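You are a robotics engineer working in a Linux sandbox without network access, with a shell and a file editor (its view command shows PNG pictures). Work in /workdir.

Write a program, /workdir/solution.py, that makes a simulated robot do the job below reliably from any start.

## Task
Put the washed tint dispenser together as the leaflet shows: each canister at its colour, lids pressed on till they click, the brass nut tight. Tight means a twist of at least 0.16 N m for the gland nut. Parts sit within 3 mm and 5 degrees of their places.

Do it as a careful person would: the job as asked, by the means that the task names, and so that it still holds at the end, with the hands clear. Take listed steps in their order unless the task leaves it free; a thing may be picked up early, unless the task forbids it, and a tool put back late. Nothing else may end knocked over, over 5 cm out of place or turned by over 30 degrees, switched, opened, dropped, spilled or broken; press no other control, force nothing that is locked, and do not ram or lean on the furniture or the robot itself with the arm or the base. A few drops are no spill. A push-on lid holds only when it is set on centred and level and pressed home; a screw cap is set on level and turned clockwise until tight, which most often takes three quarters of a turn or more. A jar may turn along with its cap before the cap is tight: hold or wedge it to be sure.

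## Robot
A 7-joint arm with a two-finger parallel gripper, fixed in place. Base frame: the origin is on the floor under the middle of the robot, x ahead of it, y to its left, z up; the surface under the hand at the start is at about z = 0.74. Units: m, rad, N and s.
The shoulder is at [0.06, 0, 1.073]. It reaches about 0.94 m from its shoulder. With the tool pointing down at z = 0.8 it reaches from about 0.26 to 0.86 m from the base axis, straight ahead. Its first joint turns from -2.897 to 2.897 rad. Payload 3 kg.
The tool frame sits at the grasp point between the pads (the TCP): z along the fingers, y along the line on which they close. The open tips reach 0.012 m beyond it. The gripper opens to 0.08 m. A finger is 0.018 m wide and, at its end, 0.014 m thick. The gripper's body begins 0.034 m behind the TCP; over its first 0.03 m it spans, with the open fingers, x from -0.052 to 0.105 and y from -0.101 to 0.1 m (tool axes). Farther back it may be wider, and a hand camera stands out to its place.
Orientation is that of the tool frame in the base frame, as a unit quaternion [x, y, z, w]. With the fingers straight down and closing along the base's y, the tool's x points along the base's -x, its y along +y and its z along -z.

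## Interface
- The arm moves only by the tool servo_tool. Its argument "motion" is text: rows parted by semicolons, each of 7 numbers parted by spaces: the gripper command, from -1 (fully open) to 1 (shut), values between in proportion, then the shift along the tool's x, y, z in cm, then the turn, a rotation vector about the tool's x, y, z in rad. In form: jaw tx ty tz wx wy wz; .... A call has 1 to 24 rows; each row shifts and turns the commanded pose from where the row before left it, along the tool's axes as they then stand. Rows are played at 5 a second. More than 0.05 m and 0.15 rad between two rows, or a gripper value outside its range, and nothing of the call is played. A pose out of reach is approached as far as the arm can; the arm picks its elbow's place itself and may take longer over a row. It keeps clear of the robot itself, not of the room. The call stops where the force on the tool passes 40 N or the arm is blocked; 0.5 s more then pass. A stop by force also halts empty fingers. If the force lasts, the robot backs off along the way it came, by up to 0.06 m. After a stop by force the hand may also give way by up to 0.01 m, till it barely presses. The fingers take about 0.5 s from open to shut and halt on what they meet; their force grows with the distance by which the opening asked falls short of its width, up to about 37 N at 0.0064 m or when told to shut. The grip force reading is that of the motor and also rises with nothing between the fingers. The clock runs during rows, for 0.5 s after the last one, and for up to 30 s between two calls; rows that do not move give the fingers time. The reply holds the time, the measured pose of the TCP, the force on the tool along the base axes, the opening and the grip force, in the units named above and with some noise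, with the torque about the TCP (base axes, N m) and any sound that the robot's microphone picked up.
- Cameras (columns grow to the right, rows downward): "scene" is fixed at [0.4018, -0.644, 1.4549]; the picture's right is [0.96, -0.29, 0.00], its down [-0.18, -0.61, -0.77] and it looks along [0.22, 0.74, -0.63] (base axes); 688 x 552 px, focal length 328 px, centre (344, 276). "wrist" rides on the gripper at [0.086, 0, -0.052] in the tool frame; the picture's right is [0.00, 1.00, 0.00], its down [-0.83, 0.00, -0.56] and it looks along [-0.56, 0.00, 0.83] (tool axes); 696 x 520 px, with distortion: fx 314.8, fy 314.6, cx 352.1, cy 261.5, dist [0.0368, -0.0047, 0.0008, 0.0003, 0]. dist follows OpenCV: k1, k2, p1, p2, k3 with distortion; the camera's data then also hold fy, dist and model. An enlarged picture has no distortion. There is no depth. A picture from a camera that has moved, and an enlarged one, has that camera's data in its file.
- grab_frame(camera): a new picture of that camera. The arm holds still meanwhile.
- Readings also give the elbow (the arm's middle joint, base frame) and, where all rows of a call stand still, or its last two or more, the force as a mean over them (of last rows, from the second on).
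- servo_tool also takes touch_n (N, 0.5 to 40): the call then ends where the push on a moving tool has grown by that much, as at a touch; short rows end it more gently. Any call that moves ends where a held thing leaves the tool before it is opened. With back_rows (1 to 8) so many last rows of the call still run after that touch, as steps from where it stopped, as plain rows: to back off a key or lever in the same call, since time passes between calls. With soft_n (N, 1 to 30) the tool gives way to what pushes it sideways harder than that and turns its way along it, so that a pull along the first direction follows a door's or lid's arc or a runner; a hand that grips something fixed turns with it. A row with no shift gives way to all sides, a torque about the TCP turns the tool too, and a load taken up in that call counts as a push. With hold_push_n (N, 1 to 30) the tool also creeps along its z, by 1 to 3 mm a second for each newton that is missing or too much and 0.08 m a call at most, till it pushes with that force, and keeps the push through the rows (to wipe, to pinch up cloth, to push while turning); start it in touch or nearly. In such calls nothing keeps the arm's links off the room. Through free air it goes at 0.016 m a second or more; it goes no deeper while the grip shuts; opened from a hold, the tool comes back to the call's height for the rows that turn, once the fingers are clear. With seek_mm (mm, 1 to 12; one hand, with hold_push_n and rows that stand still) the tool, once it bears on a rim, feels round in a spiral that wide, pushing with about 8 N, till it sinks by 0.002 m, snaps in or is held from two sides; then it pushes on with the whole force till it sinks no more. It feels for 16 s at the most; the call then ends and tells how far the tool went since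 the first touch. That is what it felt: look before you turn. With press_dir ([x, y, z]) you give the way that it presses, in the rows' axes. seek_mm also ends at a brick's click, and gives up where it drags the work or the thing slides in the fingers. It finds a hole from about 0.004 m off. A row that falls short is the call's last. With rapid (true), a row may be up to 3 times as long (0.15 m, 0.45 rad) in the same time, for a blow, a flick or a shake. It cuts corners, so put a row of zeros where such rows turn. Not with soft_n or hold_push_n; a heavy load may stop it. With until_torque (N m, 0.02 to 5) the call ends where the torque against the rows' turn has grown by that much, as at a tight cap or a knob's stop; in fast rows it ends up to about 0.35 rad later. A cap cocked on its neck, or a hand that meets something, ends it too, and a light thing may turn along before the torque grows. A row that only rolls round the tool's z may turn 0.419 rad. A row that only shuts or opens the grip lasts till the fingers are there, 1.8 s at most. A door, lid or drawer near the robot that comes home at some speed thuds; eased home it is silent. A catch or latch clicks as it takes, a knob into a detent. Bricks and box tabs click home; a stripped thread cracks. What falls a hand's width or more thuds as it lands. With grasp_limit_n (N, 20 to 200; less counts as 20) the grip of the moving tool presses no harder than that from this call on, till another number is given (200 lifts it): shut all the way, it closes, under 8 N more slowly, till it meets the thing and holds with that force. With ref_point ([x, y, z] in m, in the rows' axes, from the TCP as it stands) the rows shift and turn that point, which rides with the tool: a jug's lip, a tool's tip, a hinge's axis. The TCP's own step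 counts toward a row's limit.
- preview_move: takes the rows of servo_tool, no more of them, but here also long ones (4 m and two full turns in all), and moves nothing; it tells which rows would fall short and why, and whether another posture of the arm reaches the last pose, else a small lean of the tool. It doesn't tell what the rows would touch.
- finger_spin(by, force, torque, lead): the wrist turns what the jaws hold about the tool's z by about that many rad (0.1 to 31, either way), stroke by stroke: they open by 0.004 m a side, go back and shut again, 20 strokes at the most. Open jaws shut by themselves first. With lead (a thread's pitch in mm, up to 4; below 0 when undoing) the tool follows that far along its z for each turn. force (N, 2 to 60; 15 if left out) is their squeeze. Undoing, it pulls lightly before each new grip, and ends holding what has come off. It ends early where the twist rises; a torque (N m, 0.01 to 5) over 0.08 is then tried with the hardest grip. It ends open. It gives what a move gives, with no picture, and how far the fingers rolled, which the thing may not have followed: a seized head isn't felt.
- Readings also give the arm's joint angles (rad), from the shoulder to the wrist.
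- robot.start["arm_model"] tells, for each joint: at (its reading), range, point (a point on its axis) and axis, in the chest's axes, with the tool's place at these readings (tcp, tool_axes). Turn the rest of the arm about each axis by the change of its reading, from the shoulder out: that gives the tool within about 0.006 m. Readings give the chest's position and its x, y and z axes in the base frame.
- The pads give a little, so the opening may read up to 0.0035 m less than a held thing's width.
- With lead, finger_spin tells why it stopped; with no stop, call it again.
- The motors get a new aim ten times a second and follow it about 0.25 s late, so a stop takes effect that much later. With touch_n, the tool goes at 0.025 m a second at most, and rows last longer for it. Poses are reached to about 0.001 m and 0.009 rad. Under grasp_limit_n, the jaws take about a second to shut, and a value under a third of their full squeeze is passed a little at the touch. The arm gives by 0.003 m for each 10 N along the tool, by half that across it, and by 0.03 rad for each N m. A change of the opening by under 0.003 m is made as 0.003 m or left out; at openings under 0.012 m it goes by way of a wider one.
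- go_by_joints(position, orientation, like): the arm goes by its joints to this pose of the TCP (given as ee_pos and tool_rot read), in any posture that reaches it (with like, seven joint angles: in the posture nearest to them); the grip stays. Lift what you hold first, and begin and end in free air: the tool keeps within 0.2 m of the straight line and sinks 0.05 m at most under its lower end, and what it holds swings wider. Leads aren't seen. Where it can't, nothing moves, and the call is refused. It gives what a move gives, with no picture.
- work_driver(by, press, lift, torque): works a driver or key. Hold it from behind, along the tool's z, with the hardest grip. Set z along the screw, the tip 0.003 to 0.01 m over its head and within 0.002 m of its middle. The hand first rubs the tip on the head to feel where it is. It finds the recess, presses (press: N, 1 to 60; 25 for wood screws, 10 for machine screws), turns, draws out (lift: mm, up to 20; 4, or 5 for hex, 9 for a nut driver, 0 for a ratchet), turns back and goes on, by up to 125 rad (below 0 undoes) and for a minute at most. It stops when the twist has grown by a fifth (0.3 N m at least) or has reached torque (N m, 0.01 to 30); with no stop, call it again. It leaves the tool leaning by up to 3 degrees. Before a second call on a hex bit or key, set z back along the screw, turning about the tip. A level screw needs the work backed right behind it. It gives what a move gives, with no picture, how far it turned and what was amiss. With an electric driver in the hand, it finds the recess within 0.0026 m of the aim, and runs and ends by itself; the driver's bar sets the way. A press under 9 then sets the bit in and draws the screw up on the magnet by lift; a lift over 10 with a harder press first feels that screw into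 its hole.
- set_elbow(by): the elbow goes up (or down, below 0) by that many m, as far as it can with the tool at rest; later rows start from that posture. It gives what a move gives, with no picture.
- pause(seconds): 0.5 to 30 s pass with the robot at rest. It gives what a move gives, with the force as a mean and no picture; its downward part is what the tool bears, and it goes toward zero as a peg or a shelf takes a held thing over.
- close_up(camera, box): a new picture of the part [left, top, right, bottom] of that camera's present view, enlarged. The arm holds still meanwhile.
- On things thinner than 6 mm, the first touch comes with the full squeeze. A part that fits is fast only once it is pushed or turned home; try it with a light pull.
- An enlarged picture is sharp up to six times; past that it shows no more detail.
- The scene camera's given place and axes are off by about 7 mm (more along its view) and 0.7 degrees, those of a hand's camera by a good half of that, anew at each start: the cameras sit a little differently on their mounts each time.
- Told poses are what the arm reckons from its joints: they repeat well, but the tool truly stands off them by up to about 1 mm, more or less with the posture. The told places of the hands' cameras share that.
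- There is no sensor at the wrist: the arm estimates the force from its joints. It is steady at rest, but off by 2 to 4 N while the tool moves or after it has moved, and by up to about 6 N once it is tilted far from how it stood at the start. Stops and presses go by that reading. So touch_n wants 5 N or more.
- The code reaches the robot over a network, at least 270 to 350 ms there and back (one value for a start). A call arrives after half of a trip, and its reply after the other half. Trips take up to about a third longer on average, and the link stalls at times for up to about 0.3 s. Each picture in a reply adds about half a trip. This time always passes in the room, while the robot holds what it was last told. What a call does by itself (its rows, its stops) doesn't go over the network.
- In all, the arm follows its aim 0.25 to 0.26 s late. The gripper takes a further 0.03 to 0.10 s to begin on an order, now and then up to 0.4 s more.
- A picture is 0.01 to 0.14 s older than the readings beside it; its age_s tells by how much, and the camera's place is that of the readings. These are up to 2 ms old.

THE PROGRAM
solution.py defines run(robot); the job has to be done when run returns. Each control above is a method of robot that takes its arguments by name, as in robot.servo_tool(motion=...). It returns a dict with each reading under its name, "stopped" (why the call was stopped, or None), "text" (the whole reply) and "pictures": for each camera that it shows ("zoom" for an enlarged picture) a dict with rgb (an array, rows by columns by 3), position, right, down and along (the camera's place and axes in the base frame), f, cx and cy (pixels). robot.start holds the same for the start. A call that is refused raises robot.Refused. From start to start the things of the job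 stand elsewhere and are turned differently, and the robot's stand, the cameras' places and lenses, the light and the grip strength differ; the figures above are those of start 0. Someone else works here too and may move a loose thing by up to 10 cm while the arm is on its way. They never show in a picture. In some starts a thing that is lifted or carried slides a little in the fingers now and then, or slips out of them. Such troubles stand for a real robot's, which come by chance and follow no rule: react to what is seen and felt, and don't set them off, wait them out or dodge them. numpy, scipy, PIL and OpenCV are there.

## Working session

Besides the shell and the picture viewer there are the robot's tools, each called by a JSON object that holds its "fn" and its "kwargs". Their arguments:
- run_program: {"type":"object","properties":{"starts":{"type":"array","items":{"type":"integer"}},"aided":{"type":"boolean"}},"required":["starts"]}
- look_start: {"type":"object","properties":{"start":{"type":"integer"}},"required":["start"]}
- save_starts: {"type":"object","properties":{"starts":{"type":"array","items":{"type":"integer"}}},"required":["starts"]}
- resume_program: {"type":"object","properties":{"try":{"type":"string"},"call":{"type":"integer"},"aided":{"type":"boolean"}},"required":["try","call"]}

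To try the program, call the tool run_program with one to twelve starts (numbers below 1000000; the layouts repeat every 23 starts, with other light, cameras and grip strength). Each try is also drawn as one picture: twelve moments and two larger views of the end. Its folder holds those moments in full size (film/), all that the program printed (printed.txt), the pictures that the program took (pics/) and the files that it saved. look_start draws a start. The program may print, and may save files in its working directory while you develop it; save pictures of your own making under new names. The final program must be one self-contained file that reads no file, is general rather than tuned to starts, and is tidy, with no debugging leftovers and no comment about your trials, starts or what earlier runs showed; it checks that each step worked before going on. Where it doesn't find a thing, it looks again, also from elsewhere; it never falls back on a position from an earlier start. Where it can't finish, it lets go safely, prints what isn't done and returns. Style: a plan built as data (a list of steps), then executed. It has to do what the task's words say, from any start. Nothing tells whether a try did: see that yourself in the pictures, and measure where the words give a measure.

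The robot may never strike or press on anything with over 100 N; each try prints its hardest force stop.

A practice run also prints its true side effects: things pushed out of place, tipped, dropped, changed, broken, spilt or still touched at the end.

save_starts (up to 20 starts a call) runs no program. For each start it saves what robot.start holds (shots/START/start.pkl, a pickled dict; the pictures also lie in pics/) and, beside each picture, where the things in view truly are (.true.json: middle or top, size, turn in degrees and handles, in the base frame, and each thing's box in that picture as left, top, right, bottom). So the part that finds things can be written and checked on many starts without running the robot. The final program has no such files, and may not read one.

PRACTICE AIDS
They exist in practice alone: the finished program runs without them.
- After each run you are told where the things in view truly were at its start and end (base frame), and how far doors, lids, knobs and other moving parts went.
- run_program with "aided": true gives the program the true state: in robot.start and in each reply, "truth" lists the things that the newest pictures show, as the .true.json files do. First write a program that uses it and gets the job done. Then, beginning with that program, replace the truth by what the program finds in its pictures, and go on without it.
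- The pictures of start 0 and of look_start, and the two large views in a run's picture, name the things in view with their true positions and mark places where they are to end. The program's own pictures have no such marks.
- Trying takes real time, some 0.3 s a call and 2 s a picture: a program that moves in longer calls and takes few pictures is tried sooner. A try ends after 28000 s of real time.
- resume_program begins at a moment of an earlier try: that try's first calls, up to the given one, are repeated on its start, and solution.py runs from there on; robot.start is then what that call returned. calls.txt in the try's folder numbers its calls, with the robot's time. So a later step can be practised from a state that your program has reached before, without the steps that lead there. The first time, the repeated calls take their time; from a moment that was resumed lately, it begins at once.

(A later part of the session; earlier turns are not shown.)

View /workdir/pics/m_scene0.png

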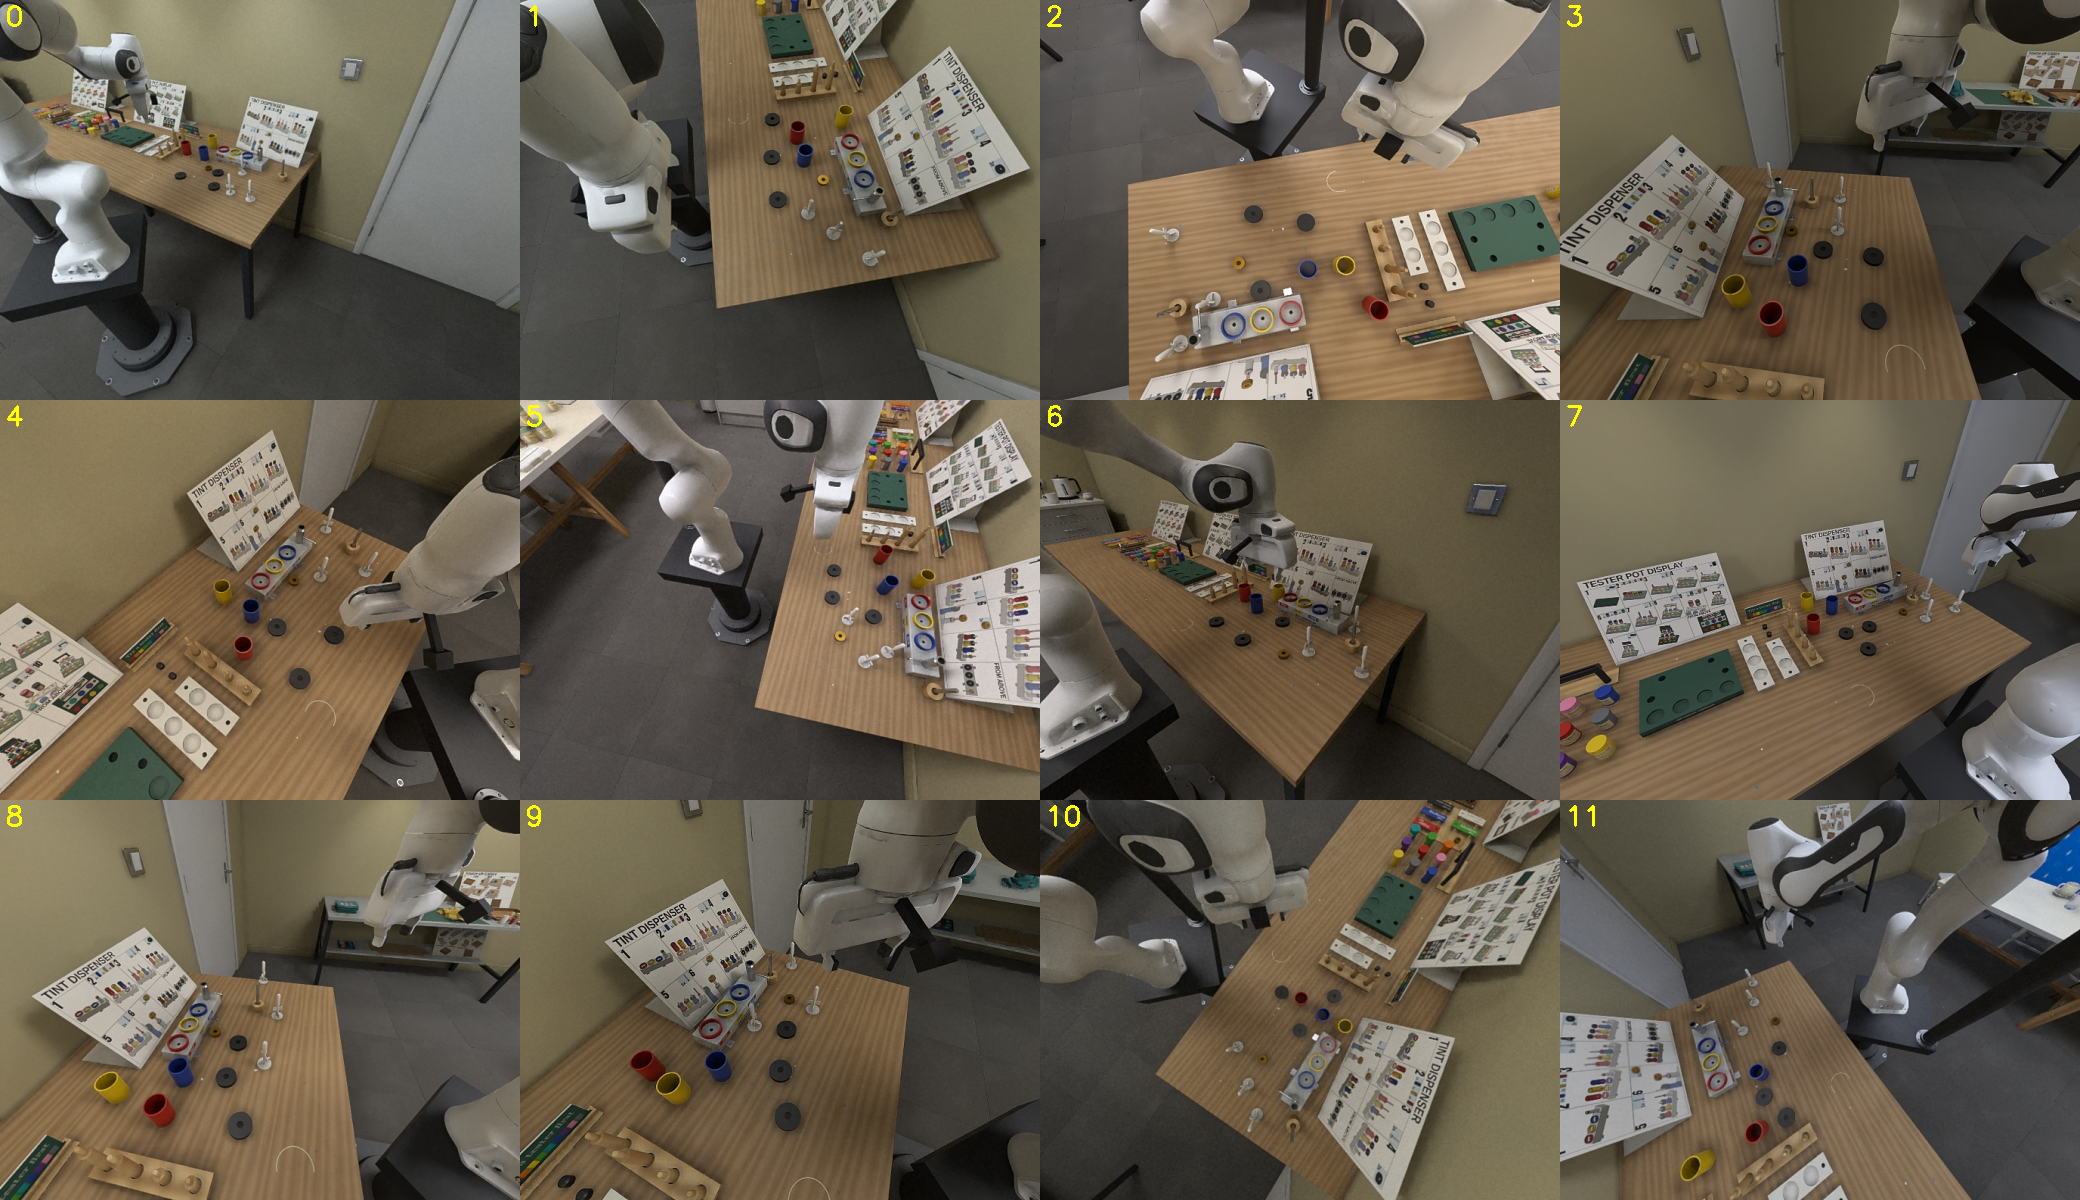

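View /workdir/pics/m_wrist0.png

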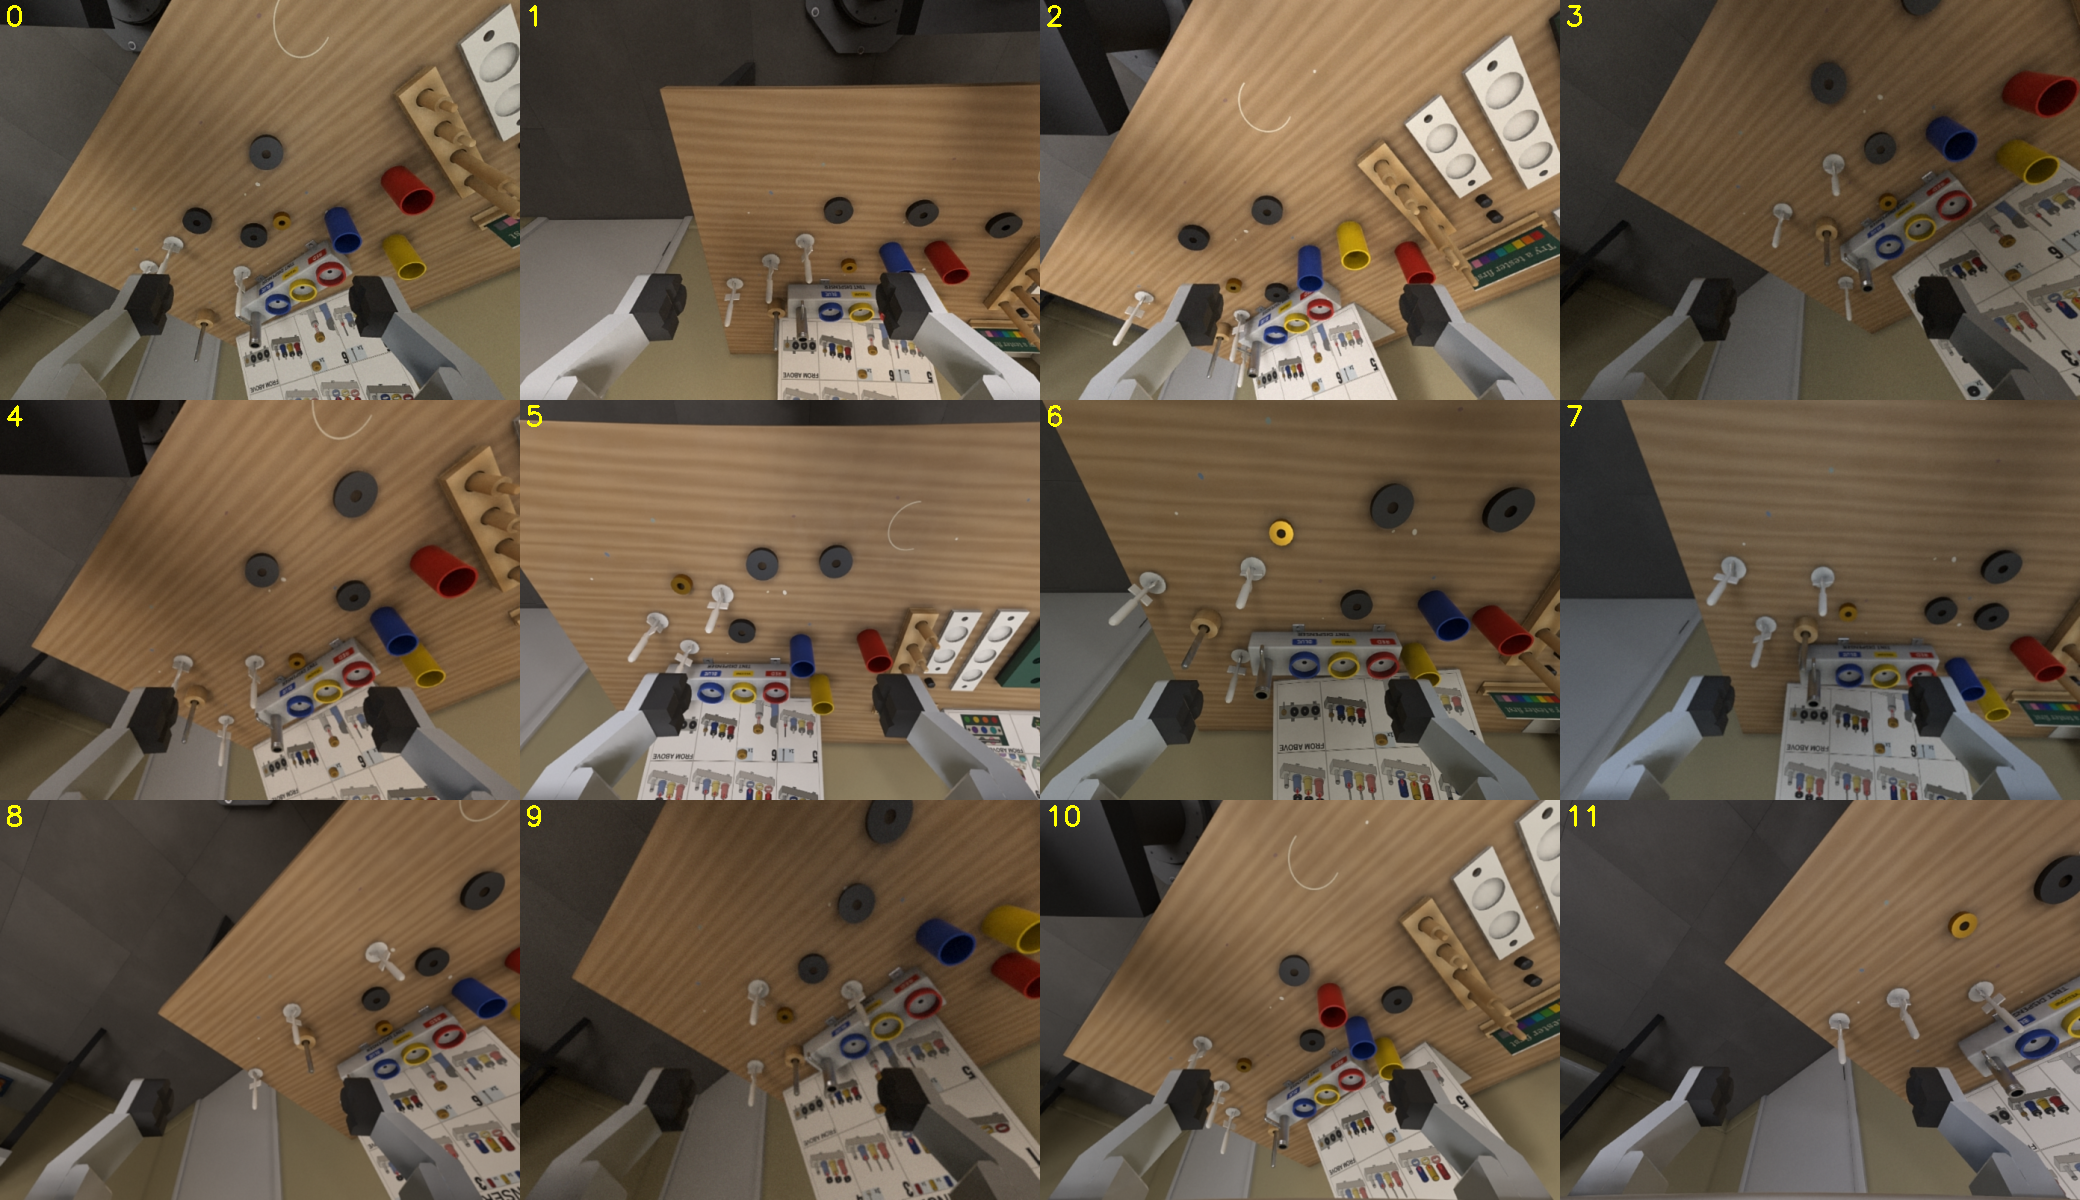

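View /workdir/pics/m_scene1.png

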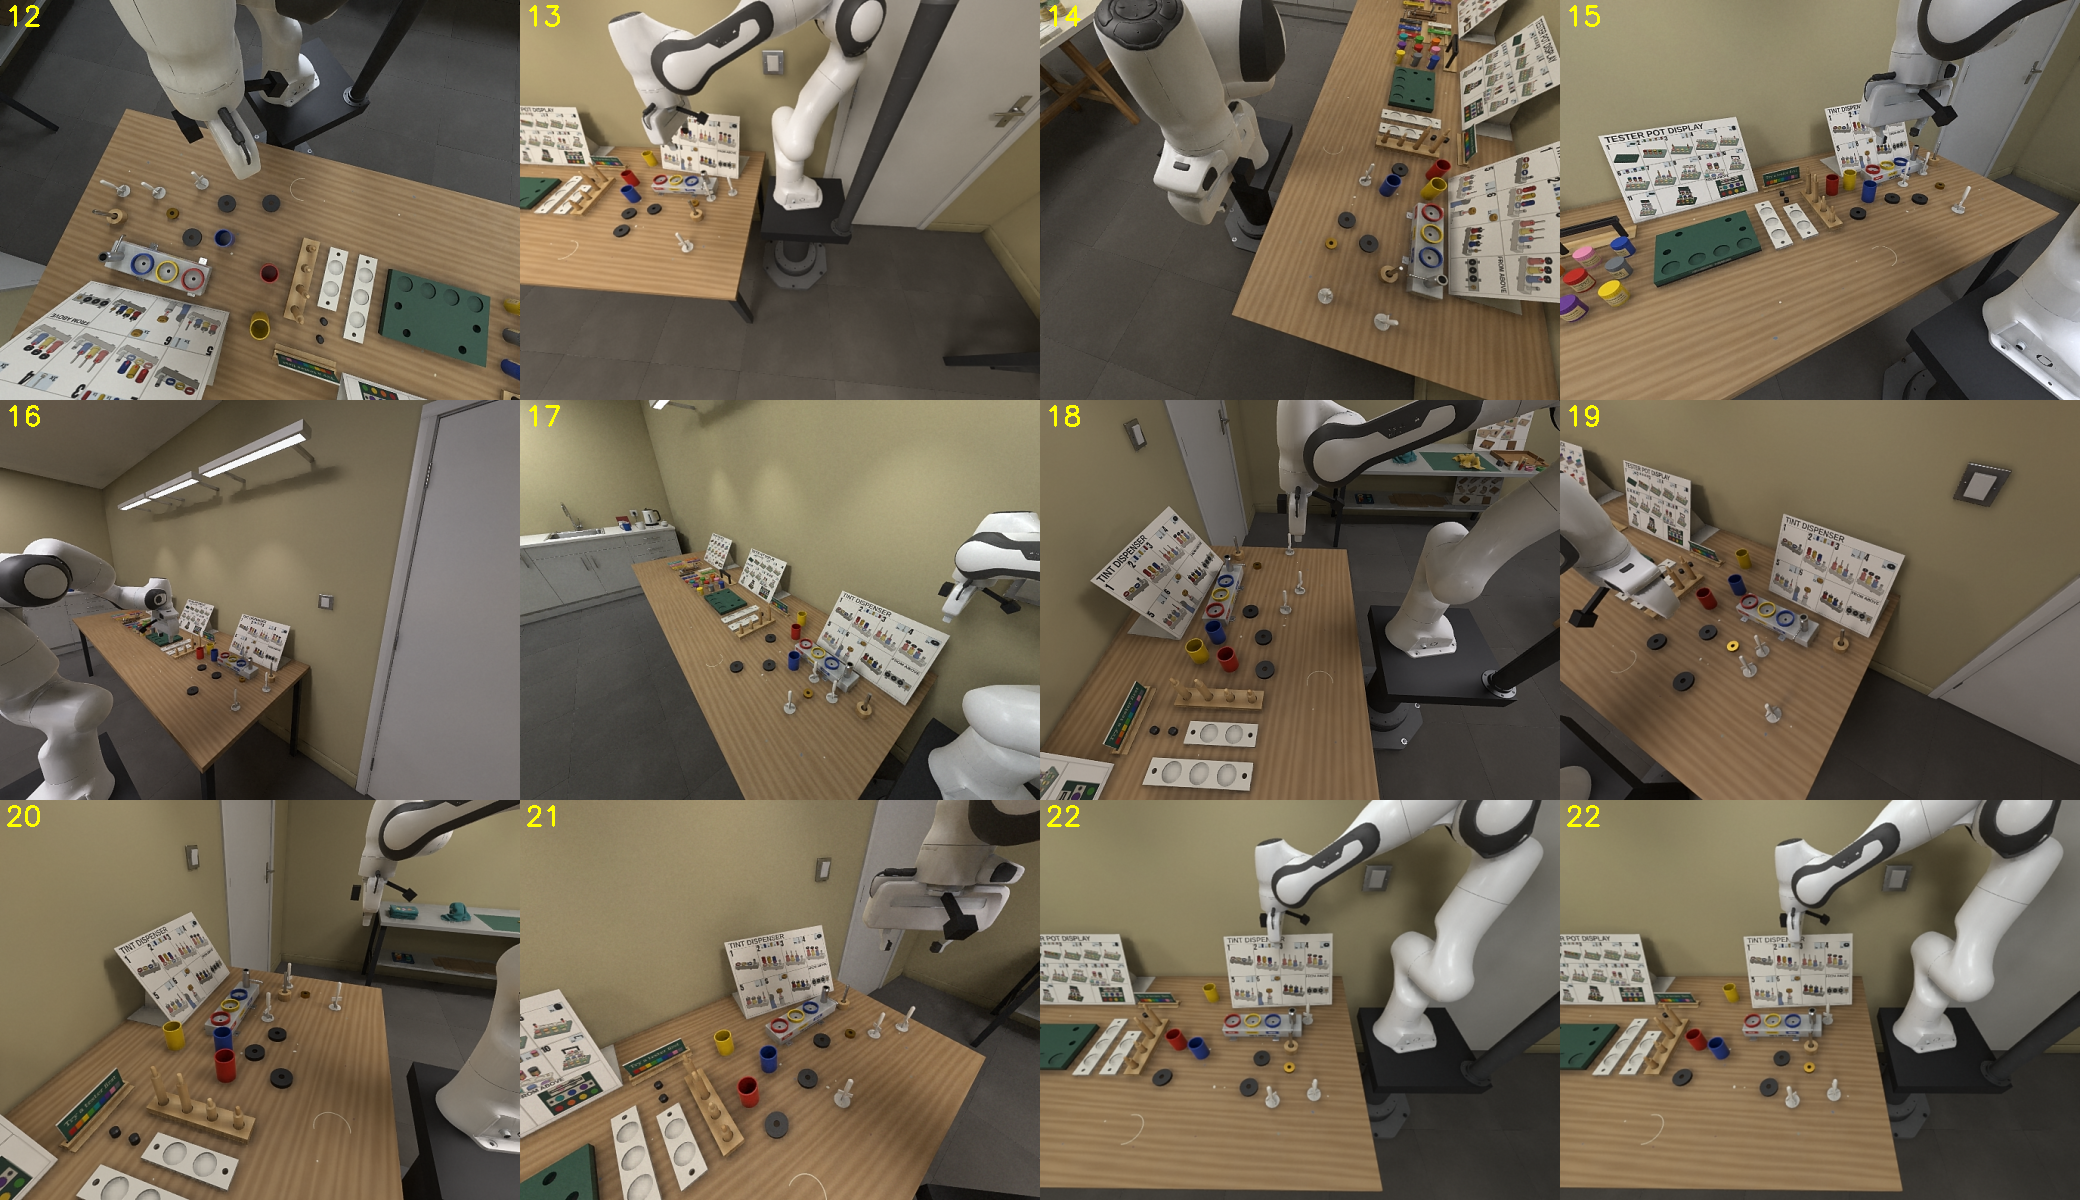

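View /workdir/pics/m_wrist1.png

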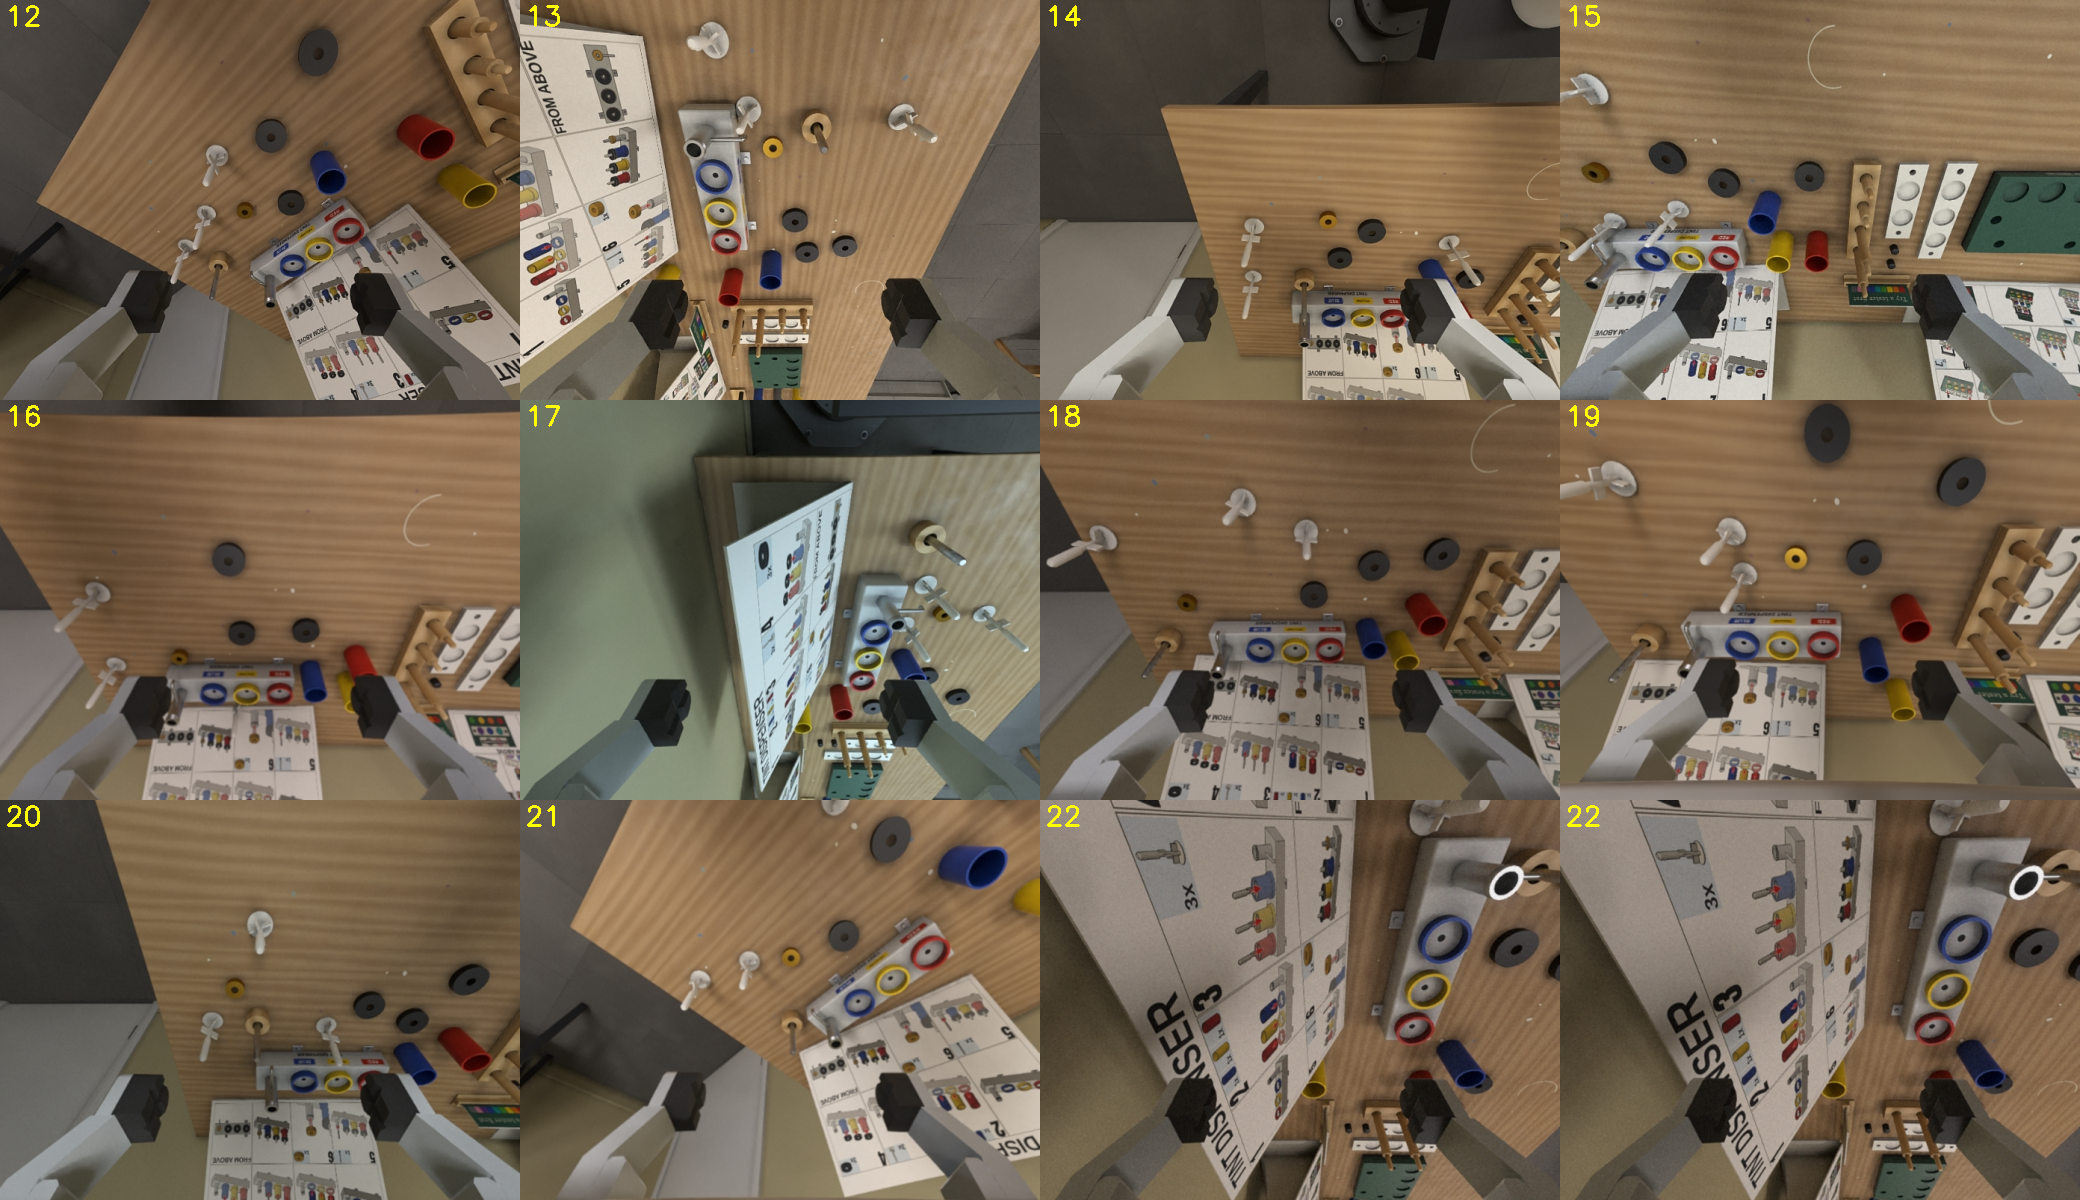

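```bash
mkdir -p /workdir/dev; cd /workdir; cat > dev/lib0.py <<'EOF'
import numpy as np, cv2, time, pickle
from scipy.spatial.transform import Rotation as Rot
np.set_printoptions(precision=4, suppress=True, linewidth=160)
def down(yaw, lean=None):
    """tool pointing down, its -x along the heading yaw"""
    R = Rot.from_euler('z', yaw).as_matrix() @ np.diag([-1., 1, -1])
    if lean is not None: R = Rot.from_rotvec(lean).as_matrix() @ R
    return R
class Arm:
    def __init__(s, robot):
        s.r = robot; s.last = robot.start; s.jaw = -1.0
        s.p = np.array(robot.start['ee_pos']); s.R = Rot.from_quat(robot.start['tool_rot']).as_matrix()
    def upd(s, rep):
        s.last = rep; s.p = np.array(rep['ee_pos']); s.R = Rot.from_quat(rep['tool_rot']).as_matrix(); return rep
    def rows(s, p, R, step=0.045, turn=0.14, jaw=None):
        jaw = s.jaw if jaw is None else jaw
        w = Rot.from_matrix(s.R.T @ R).as_rotvec(); d = np.array(p) - s.p
        n = int(max(1, np.ceil(np.linalg.norm(d)/step), np.ceil(np.linalg.norm(w)/turn)))
        out = []; Rc = s.R.copy()
        for i in range(n):
            out.append([jaw, *(Rc.T @ d / n * 100), *(w/n)]); Rc = Rc @ Rot.from_rotvec(w/n).as_matrix()
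        return out
    def play(s, rows, **kw):
        return s.upd(s.r.servo_tool(motion='; '.join(' '.join(f'{v:.5f}' for v in r) for r in rows), **kw))
    def go(s, p, R=None, step=0.045, **kw):
        R = s.R if R is None else R
        rows = s.rows(p, R, step)
        for i in range(0, len(rows), 24):
            rep = s.play(rows[i:i+24], **kw)
        return rep
EOF
cat > dev/e1.py <<'EOF'
def run(robot):
    a = Arm(robot)
    print(robot.start.keys(), [m for m in dir(robot) if not m.startswith('_')])
    print(robot.start.get('truth'))
    t=time.time()
    rep = a.go([0.45,-0.17,1.10], down(0)); print(time.time()-t, rep['text'], rep.keys(), list(rep['pictures']))
    # camera faces the leaflet
    t=time.time()
    rep = a.go([0.60,-0.16,1.0], down(0,[0,-0.45,0])); print(time.time()-t, rep['text'])
    t=time.time()
    rep = robot.grab_frame(camera='wrist'); print(time.time()-t, rep['text'], rep.get('truth'))
    for box in ([150,100,550,400],[150,100,350,250],[350,100,550,250],[150,250,350,400],[350,250,550,400]):
        t=time.time()
        rep = robot.close_up(camera='wrist', box=box); print(time.time()-t, rep['text'], {k:(v if k!='rgb' else v.shape) for k,v in rep['pictures']['zoom'].items()})
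EOF
cat dev/lib0.py dev/e1.py > solution.py
```

```text
(no output)
```

{"fn": "run_program", "kwargs": {"starts": [1], "aided": true}}

```text
start 1: the program ran to its end; ended at 8 s after 8 calls; force stops 0; side effects: none; picture: runs/004_start1/film.png
truly, at the start (base frame, m): red tint canister middle [0.551, 0.039, 0.777], turned -52.0 degrees; stirring paddle middle [0.588, -0.335, 0.794], turned -113.0 degrees; yellow tint canister middle [0.728, 0.082, 0.777], turned -104.0 degrees; stirring paddle middle [0.527, -0.257, 0.794], turned 62.0 degrees; blue tint canister middle [0.555, -0.062, 0.777], turned 73.0 degrees; stirring paddle middle [0.67, -0.43, 0.794], turned -175.0 degrees; pump plunger middle [0.757, -0.325, 0.801], turned -68.0 degrees; canister lid middle [0.48, 0.145, 0.746], turned -160.0 degrees; canister lid middle [0.45, -0.027, 0.746], turned 160.0 degrees; canister lid middle [0.442, -0.195, 0.746], turned -152.0 degrees; gland nut middle [0.601, -0.149, 0.747], turned 105.0 degrees
truly, at the end (base frame, m): red tint canister middle [0.551, 0.039, 0.777], turned -52.0 degrees; stirring paddle middle [0.588, -0.335, 0.794], turned -113.0 degrees; yellow tint canister middle [0.728, 0.082, 0.777], turned -104.0 degrees; stirring paddle middle [0.527, -0.257, 0.794], turned 62.0 degrees; blue tint canister middle [0.555, -0.062, 0.777], turned 73.0 degrees; stirring paddle middle [0.67, -0.43, 0.794], turned -175.0 degrees; pump plunger middle [0.757, -0.325, 0.801], turned -68.0 degrees; canister lid middle [0.48, 0.145, 0.746], turned -160.0 degrees; canister lid middle [0.45, -0.027, 0.746], turned 160.0 degrees; canister lid middle [0.442, -0.195, 0.746], turned -152.0 degrees; gland nut middle [0.601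, -0.149, 0.747], turned 105.0 degrees; plunger holder middle [0.757, -0.325, 0.755], turned -68.0 degrees; leaflet middle [0.925, -0.112, 0.873], turned -92.0 degrees
 0, 'foot_top_z': [0.745, 0.857]}, {'name': 'canister lid', 'centre': [0.48, 0.145, 0.746], 'size': [0.057, 0.057, 0.013], 'yaw': -160.0, 'tilt': 0, 'foot_top_z': [0.74, 0.753]}, {'name': 'canister lid', 'centre': [0.45, -0.027, 0.746], 'size': [0.057, 0.057, 0.013], 'yaw': 160.0, 'tilt': 0, 'foot_top_z': [0.74, 0.753]}, {'name': 'canister lid', 'centre': [0.442, -0.195, 0.746], 'size': [0.057, 0.057, 0.013], 'yaw': -152.0, 'tilt': 0, 'foot_top_z': [0.74, 0.753]}, {'name': 'gland nut', 'centre': [0.601, -0.149, 0.747], 'size': [0.036, 0.036, 0.014], 'yaw': 105.0, 'tilt': 0, 'foot_top_z': [0.74, 0.754]}, {'name': 'plunger holder', 'centre': [0.757, -0.325, 0.755], 'size': [0.048, 0.048, 0.03], 'yaw': -68.0, 'tilt': 0, 'foot_top_z': [0.74, 0.77]}, {'name': 'leaflet', 'centre': [0.925, -0.112, 0.873], 'size': [0.42, 0.193, 0.265], 'yaw': -92.0, 'tilt': 0, 'foot_top_z': [0.74, 1.005]}]
0.6988458633422852 1.74 times; it has an f, cx and cy of its own {'position': array([ 0.4989, -0.1597,  1.0098]), 'right': array([0.0038, 1.    , 0.    ]), 'down': array([ 0.502 , -0.0019,  0.8649]), 'along': array([ 0.8649, -0.0033, -0.502 ]), 'f': 546.8, 'cx': 351.6, 'cy': 278.3, 'age_s': 0.044, 'rgb': (517, 696, 3)}
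0.6608271598815918 3.48 times; it has an f, cx and cy of its own {'position': array([ 0.4989, -0.1597,  1.0099]), 'right': array([0.0038, 1.    , 0.    ]), 'down': array([ 0.5021, -0.0019,  0.8648]), 'along': array([ 0.8648, -0.0033, -0.5021]), 'f': 1094.2, 'cx': 698.1, 'cy': 557.0, 'age_s': 0.033, 'rgb': (517, 696, 3)}
0.6899733543395996 3.48 times; it has an f, cx and cy of its own {'position': array([ 0.4989, -0.1597,  1.0099]), 'right': array([0.0038, 1.    , 0.    ]), 'down': array([ 0.5021, -0.0019,  0.8648]), 'along': array([ 0.8648, -0.0033, -0.5021]), 'f': 1094.2, 'cx': 12.4, 'cy': 557.0, 'age_s': 0.029, 'rgb': (517, 696, 3)}
0.6203854084014893 3.47 times; it has an f, cx and cy of its own {'position': array([ 0.4989, -0.1597,  1.0099]), 'right': array([0.0038, 1.    , 0.    ]), 'down': array([ 0.5021, -0.0019,  0.8648]), 'along': array([ 0.8648, -0.0033, -0.5021]), 'f': 1093.0, 'cx': 697.7, 'cy': 39.7, 'age_s': 0.021, 'rgb': (517, 696, 3)}
0.5696978569030762 3.47 times; it has an f, cx and cy of its own {'position': array([ 0.4989, -0.1597,  1.0099]), 'right': array([0.0038, 1.    , 0.    ]), 'down': array([ 0.5021, -0.0019,  0.8648]), 'along': array([ 0.8648, -0.0032, -0.5021]), 'f': 1093.0, 'cx': 12.7, 'cy': 39.7, 'age_s': 0.037, 'rgb': (517, 696, 3)}
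```

```bash
cd /workdir; ls -R runs/004_start1 | head -60; cut -c1-900 runs/004_start1/printed.txt | head -60; cat runs/004_start1/calls.txt | cut -c1-300
```

```text
runs/004_start1:
calls.txt
film
film.png
pics
printed.txt
solution.py

runs/004_start1/film:
00_0s.png
01_0s.png
02_0s.png
03_5s.png
04_5s.png
05_5s.png
06_5s.png
07_5s.png
08_5s.png
09_8s.png
10_8s.png
11_8s.png

runs/004_start1/pics:
000_scene.json
000_scene.png
000_wrist.json
000_wrist.png
003_wrist.json
003_wrist.png
004_zoom.json
004_zoom.png
005_zoom.json
005_zoom.png
007_zoom.json
007_zoom.png
008_zoom.json
008_zoom.png
009_zoom.json
009_zoom.png
dict_keys(['stopped', 'text', 'time', 'ee_pos', 'tool_rot', 'force', 'ft_torque', 'gripper_width', 'gripper_force', 'joint angles', 'elbow', 'chest position', 'chest axes', 'truth', 'pictures', 'arm_model']) ['Refused', 'start']
[{'name': 'red tint canister', 'centre': [0.551, 0.039, 0.777], 'size': [0.05, 0.05, 0.075], 'yaw': -52.0, 'tilt': 0, 'foot_top_z': [0.74, 0.815]}, {'name': 'stirring paddle', 'centre': [0.588, -0.335, 0.794], 'size': [0.042, 0.042, 0.108], 'yaw': -113.0, 'tilt': 0, 'foot_top_z': [0.74, 0.848]}, {'name': 'yellow tint canister', 'centre': [0.728, 0.082, 0.777], 'size': [0.05, 0.05, 0.075], 'yaw': -104.0, 'tilt': 0, 'foot_top_z': [0.74, 0.815]}, {'name': 'stirring paddle', 'centre': [0.527, -0.257, 0.794], 'size': [0.042, 0.042, 0.108], 'yaw': 62.0, 'tilt': 0, 'foot_top_z': [0.74, 0.848]}, {'name': 'blue tint canister', 'centre': [0.555, -0.062, 0.777], 'size': [0.05, 0.05, 0.075], 'yaw': 73.0, 'tilt': 0, 'foot_top_z': [0.74, 0.815]}, {'name': 'stirring paddle', 'centre': [0.67, -0.43, 0.794], 'size': [0.042, 0.042, 0.108], 'yaw': -175.0, 'tilt': 0, 'foot_top_z': [0.74, 0.848]}, {'name': '
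1.0943033695220947 time: 2.1
ee_pos: [0.4499, -0.1696, 1.1001]
tool_rot: [0.0, 1.0, -0.001, 0.0]
force: [1.4, 2.2, -0.5]
ft_torque: [-0.28, 0.19, 0.02]
gripper_width: 0.0799
gripper_force: 0.1
joint angles: [-0.761, -0.417, 0.319, 2.405, 0.14, 1.138, -0.525]
elbow: [0.0369, 0.0579, 1.3938]
joints allow a turn about the tool's z of: [3.316, -3.316]
chest position: [0.0, -0.0002, 1.073]
chest axes: [[1.0, 0.0001, 0.0], [-0.0001, 1.0, 0.0], [0.0, 0.0, 1.0]] dict_keys(['stopped', 'text', 'time', 'ee_pos', 'tool_rot', 'force', 'ft_torque', 'gripper_width', 'gripper_force', 'joint angles', 'elbow', "joints allow a turn about the tool's z of", 'chest position', 'chest axes', 'truth', 'pictures']) []
0.9367496967315674 time: 4.0
ee_pos: [0.5997, -0.1602, 1.0002]
tool_rot: [0.002, 0.975, 0.0, 0.221]
force: [1.4, 2.1, -1.1]
ft_torque: [-0.35, 0.08, -0.16]
gripper_width: 0.0799
gripper_force: 0.0
joint angles: [-0.639, 0.007, 0.363, 2.41, 0.377, 0.316, -0.607]
elbow: [0.1411, -0.024, 1.3879]
joints allow a turn about the tool's z of: [2.618, -2.967]
chest position: [-0.0001, -0.0001, 1.073]
chest axes: [[1.0, 0.0, 0.0001], [0.0, 1.0, -0.0001], [-0.0001, 0.0001, 1.0]]
0.7797584533691406 taken [{'name': 'red tint canister', 'centre': [0.551, 0.039, 0.777], 'size': [0.05, 0.05, 0.075], 'yaw': -52.0, 'tilt': 0, 'foot_top_z': [0.74, 0.815]}, {'name': 'stirring paddle', 'centre': [0.588, -0.335, 0.794], 'size': [0.042, 0.042, 0.108], 'yaw': -113.0, 'tilt': 0, 'foot_top_z': [0.74, 0.848]}, {'name': 'yellow tint canister', 'centre': [0.728, 0.082, 0.777], 'size': [0.05, 0.05, 0.075], 'yaw': -104.0, 'tilt': 0, 'foot_top_z': [0.74, 0.815]}, {'name': 'stirring paddle', 'centre': [0.527, -0.257, 0.794], 'size': [0.042, 0.042, 0.108], 'yaw': 62.0, 'tilt': 0, 'foot_top_z': [0.74, 0.848]}, {'name':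 'blue tint canister', 'centre': [0.555, -0.062, 0.777], 'size': [0.05, 0.05, 0.075], 'yaw': 73.0, 'tilt': 0, 'foot_top_z': [0.74, 0.815]}, {'name': 'stirring paddle', 'centre': [0.67, -0.43, 0.794], 'size': [0.042, 0.042, 0.108], 'yaw': -175.0, 'tilt': 0, 'foot_top_z': [
0.6988458633422852 1.74 times; it has an f, cx and cy of its own {'position': array([ 0.4989, -0.1597,  1.0098]), 'right': array([0.0038, 1.    , 0.    ]), 'down': array([ 0.502 , -0.0019,  0.8649]), 'along': array([ 0.8649, -0.0033, -0.502 ]), 'f': 546.8, 'cx': 351.6, 'cy': 278.3, 'age_s': 0.044, 'rgb': (517, 696, 3)}
0.6608271598815918 3.48 times; it has an f, cx and cy of its own {'position': array([ 0.4989, -0.1597,  1.0099]), 'right': array([0.0038, 1.    , 0.    ]), 'down': array([ 0.5021, -0.0019,  0.8648]), 'along': array([ 0.8648, -0.0033, -0.5021]), 'f': 1094.2, 'cx': 698.1, 'cy': 557.0, 'age_s': 0.033, 'rgb': (517, 696, 3)}
0.6899733543395996 3.48 times; it has an f, cx and cy of its own {'position': array([ 0.4989, -0.1597,  1.0099]), 'right': array([0.0038, 1.    , 0.    ]), 'down': array([ 0.5021, -0.0019,  0.8648]), 'along': array([ 0.8648, -0.0033, -0.5021]), 'f': 1094.2, 'cx': 12.4, 'cy': 557.0, 'age_s': 0.029, 'rgb': (517, 696, 3)}
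0.6203854084014893 3.47 times; it has an f, cx and cy of its own {'position': array([ 0.4989, -0.1597,  1.0099]), 'right': array([0.0038, 1.    , 0.    ]), 'down': array([ 0.5021, -0.0019,  0.8648]), 'along': array([ 0.8648, -0.0033, -0.5021]), 'f': 1093.0, 'cx': 697.7, 'cy': 39.7, 'age_s': 0.021, 'rgb': (517, 696, 3)}
0.5696978569030762 3.47 times; it has an f, cx and cy of its own {'position': array([ 0.4989, -0.1597,  1.0099]), 'right': array([0.0038, 1.    , 0.    ]), 'down': array([ 0.5021, -0.0019,  0.8648]), 'along': array([ 0.8648, -0.0032, -0.5021]), 'f': 1093.0, 'cx': 12.7, 'cy': 39.7, 'age_s': 0.037, 'rgb': (517, 696, 3)}
1 2.1 s servo_tool
2 4.0 s servo_tool
3 4.4 s grab_frame
4 5.0 s close_up
5 5.5 s close_up
6 6.0 s close_up
7 6.6 s close_up
8 7.1 s close_up
```

```bash
cd /workdir; python3 -c "
import cv2,numpy as np
r=lambda n:cv2.resize(cv2.imread(f'runs/004_start1/pics/{n}.png'),(696,520))[::-1,::-1]
cv2.imwrite('pics/a.png',np.vstack([np.hstack([r('003_wrist'),r('009_zoom'),r('008_zoom')]),np.hstack([r('004_zoom'),r('007_zoom'),r('005_zoom')])]))"
```

```text
(no output)
```

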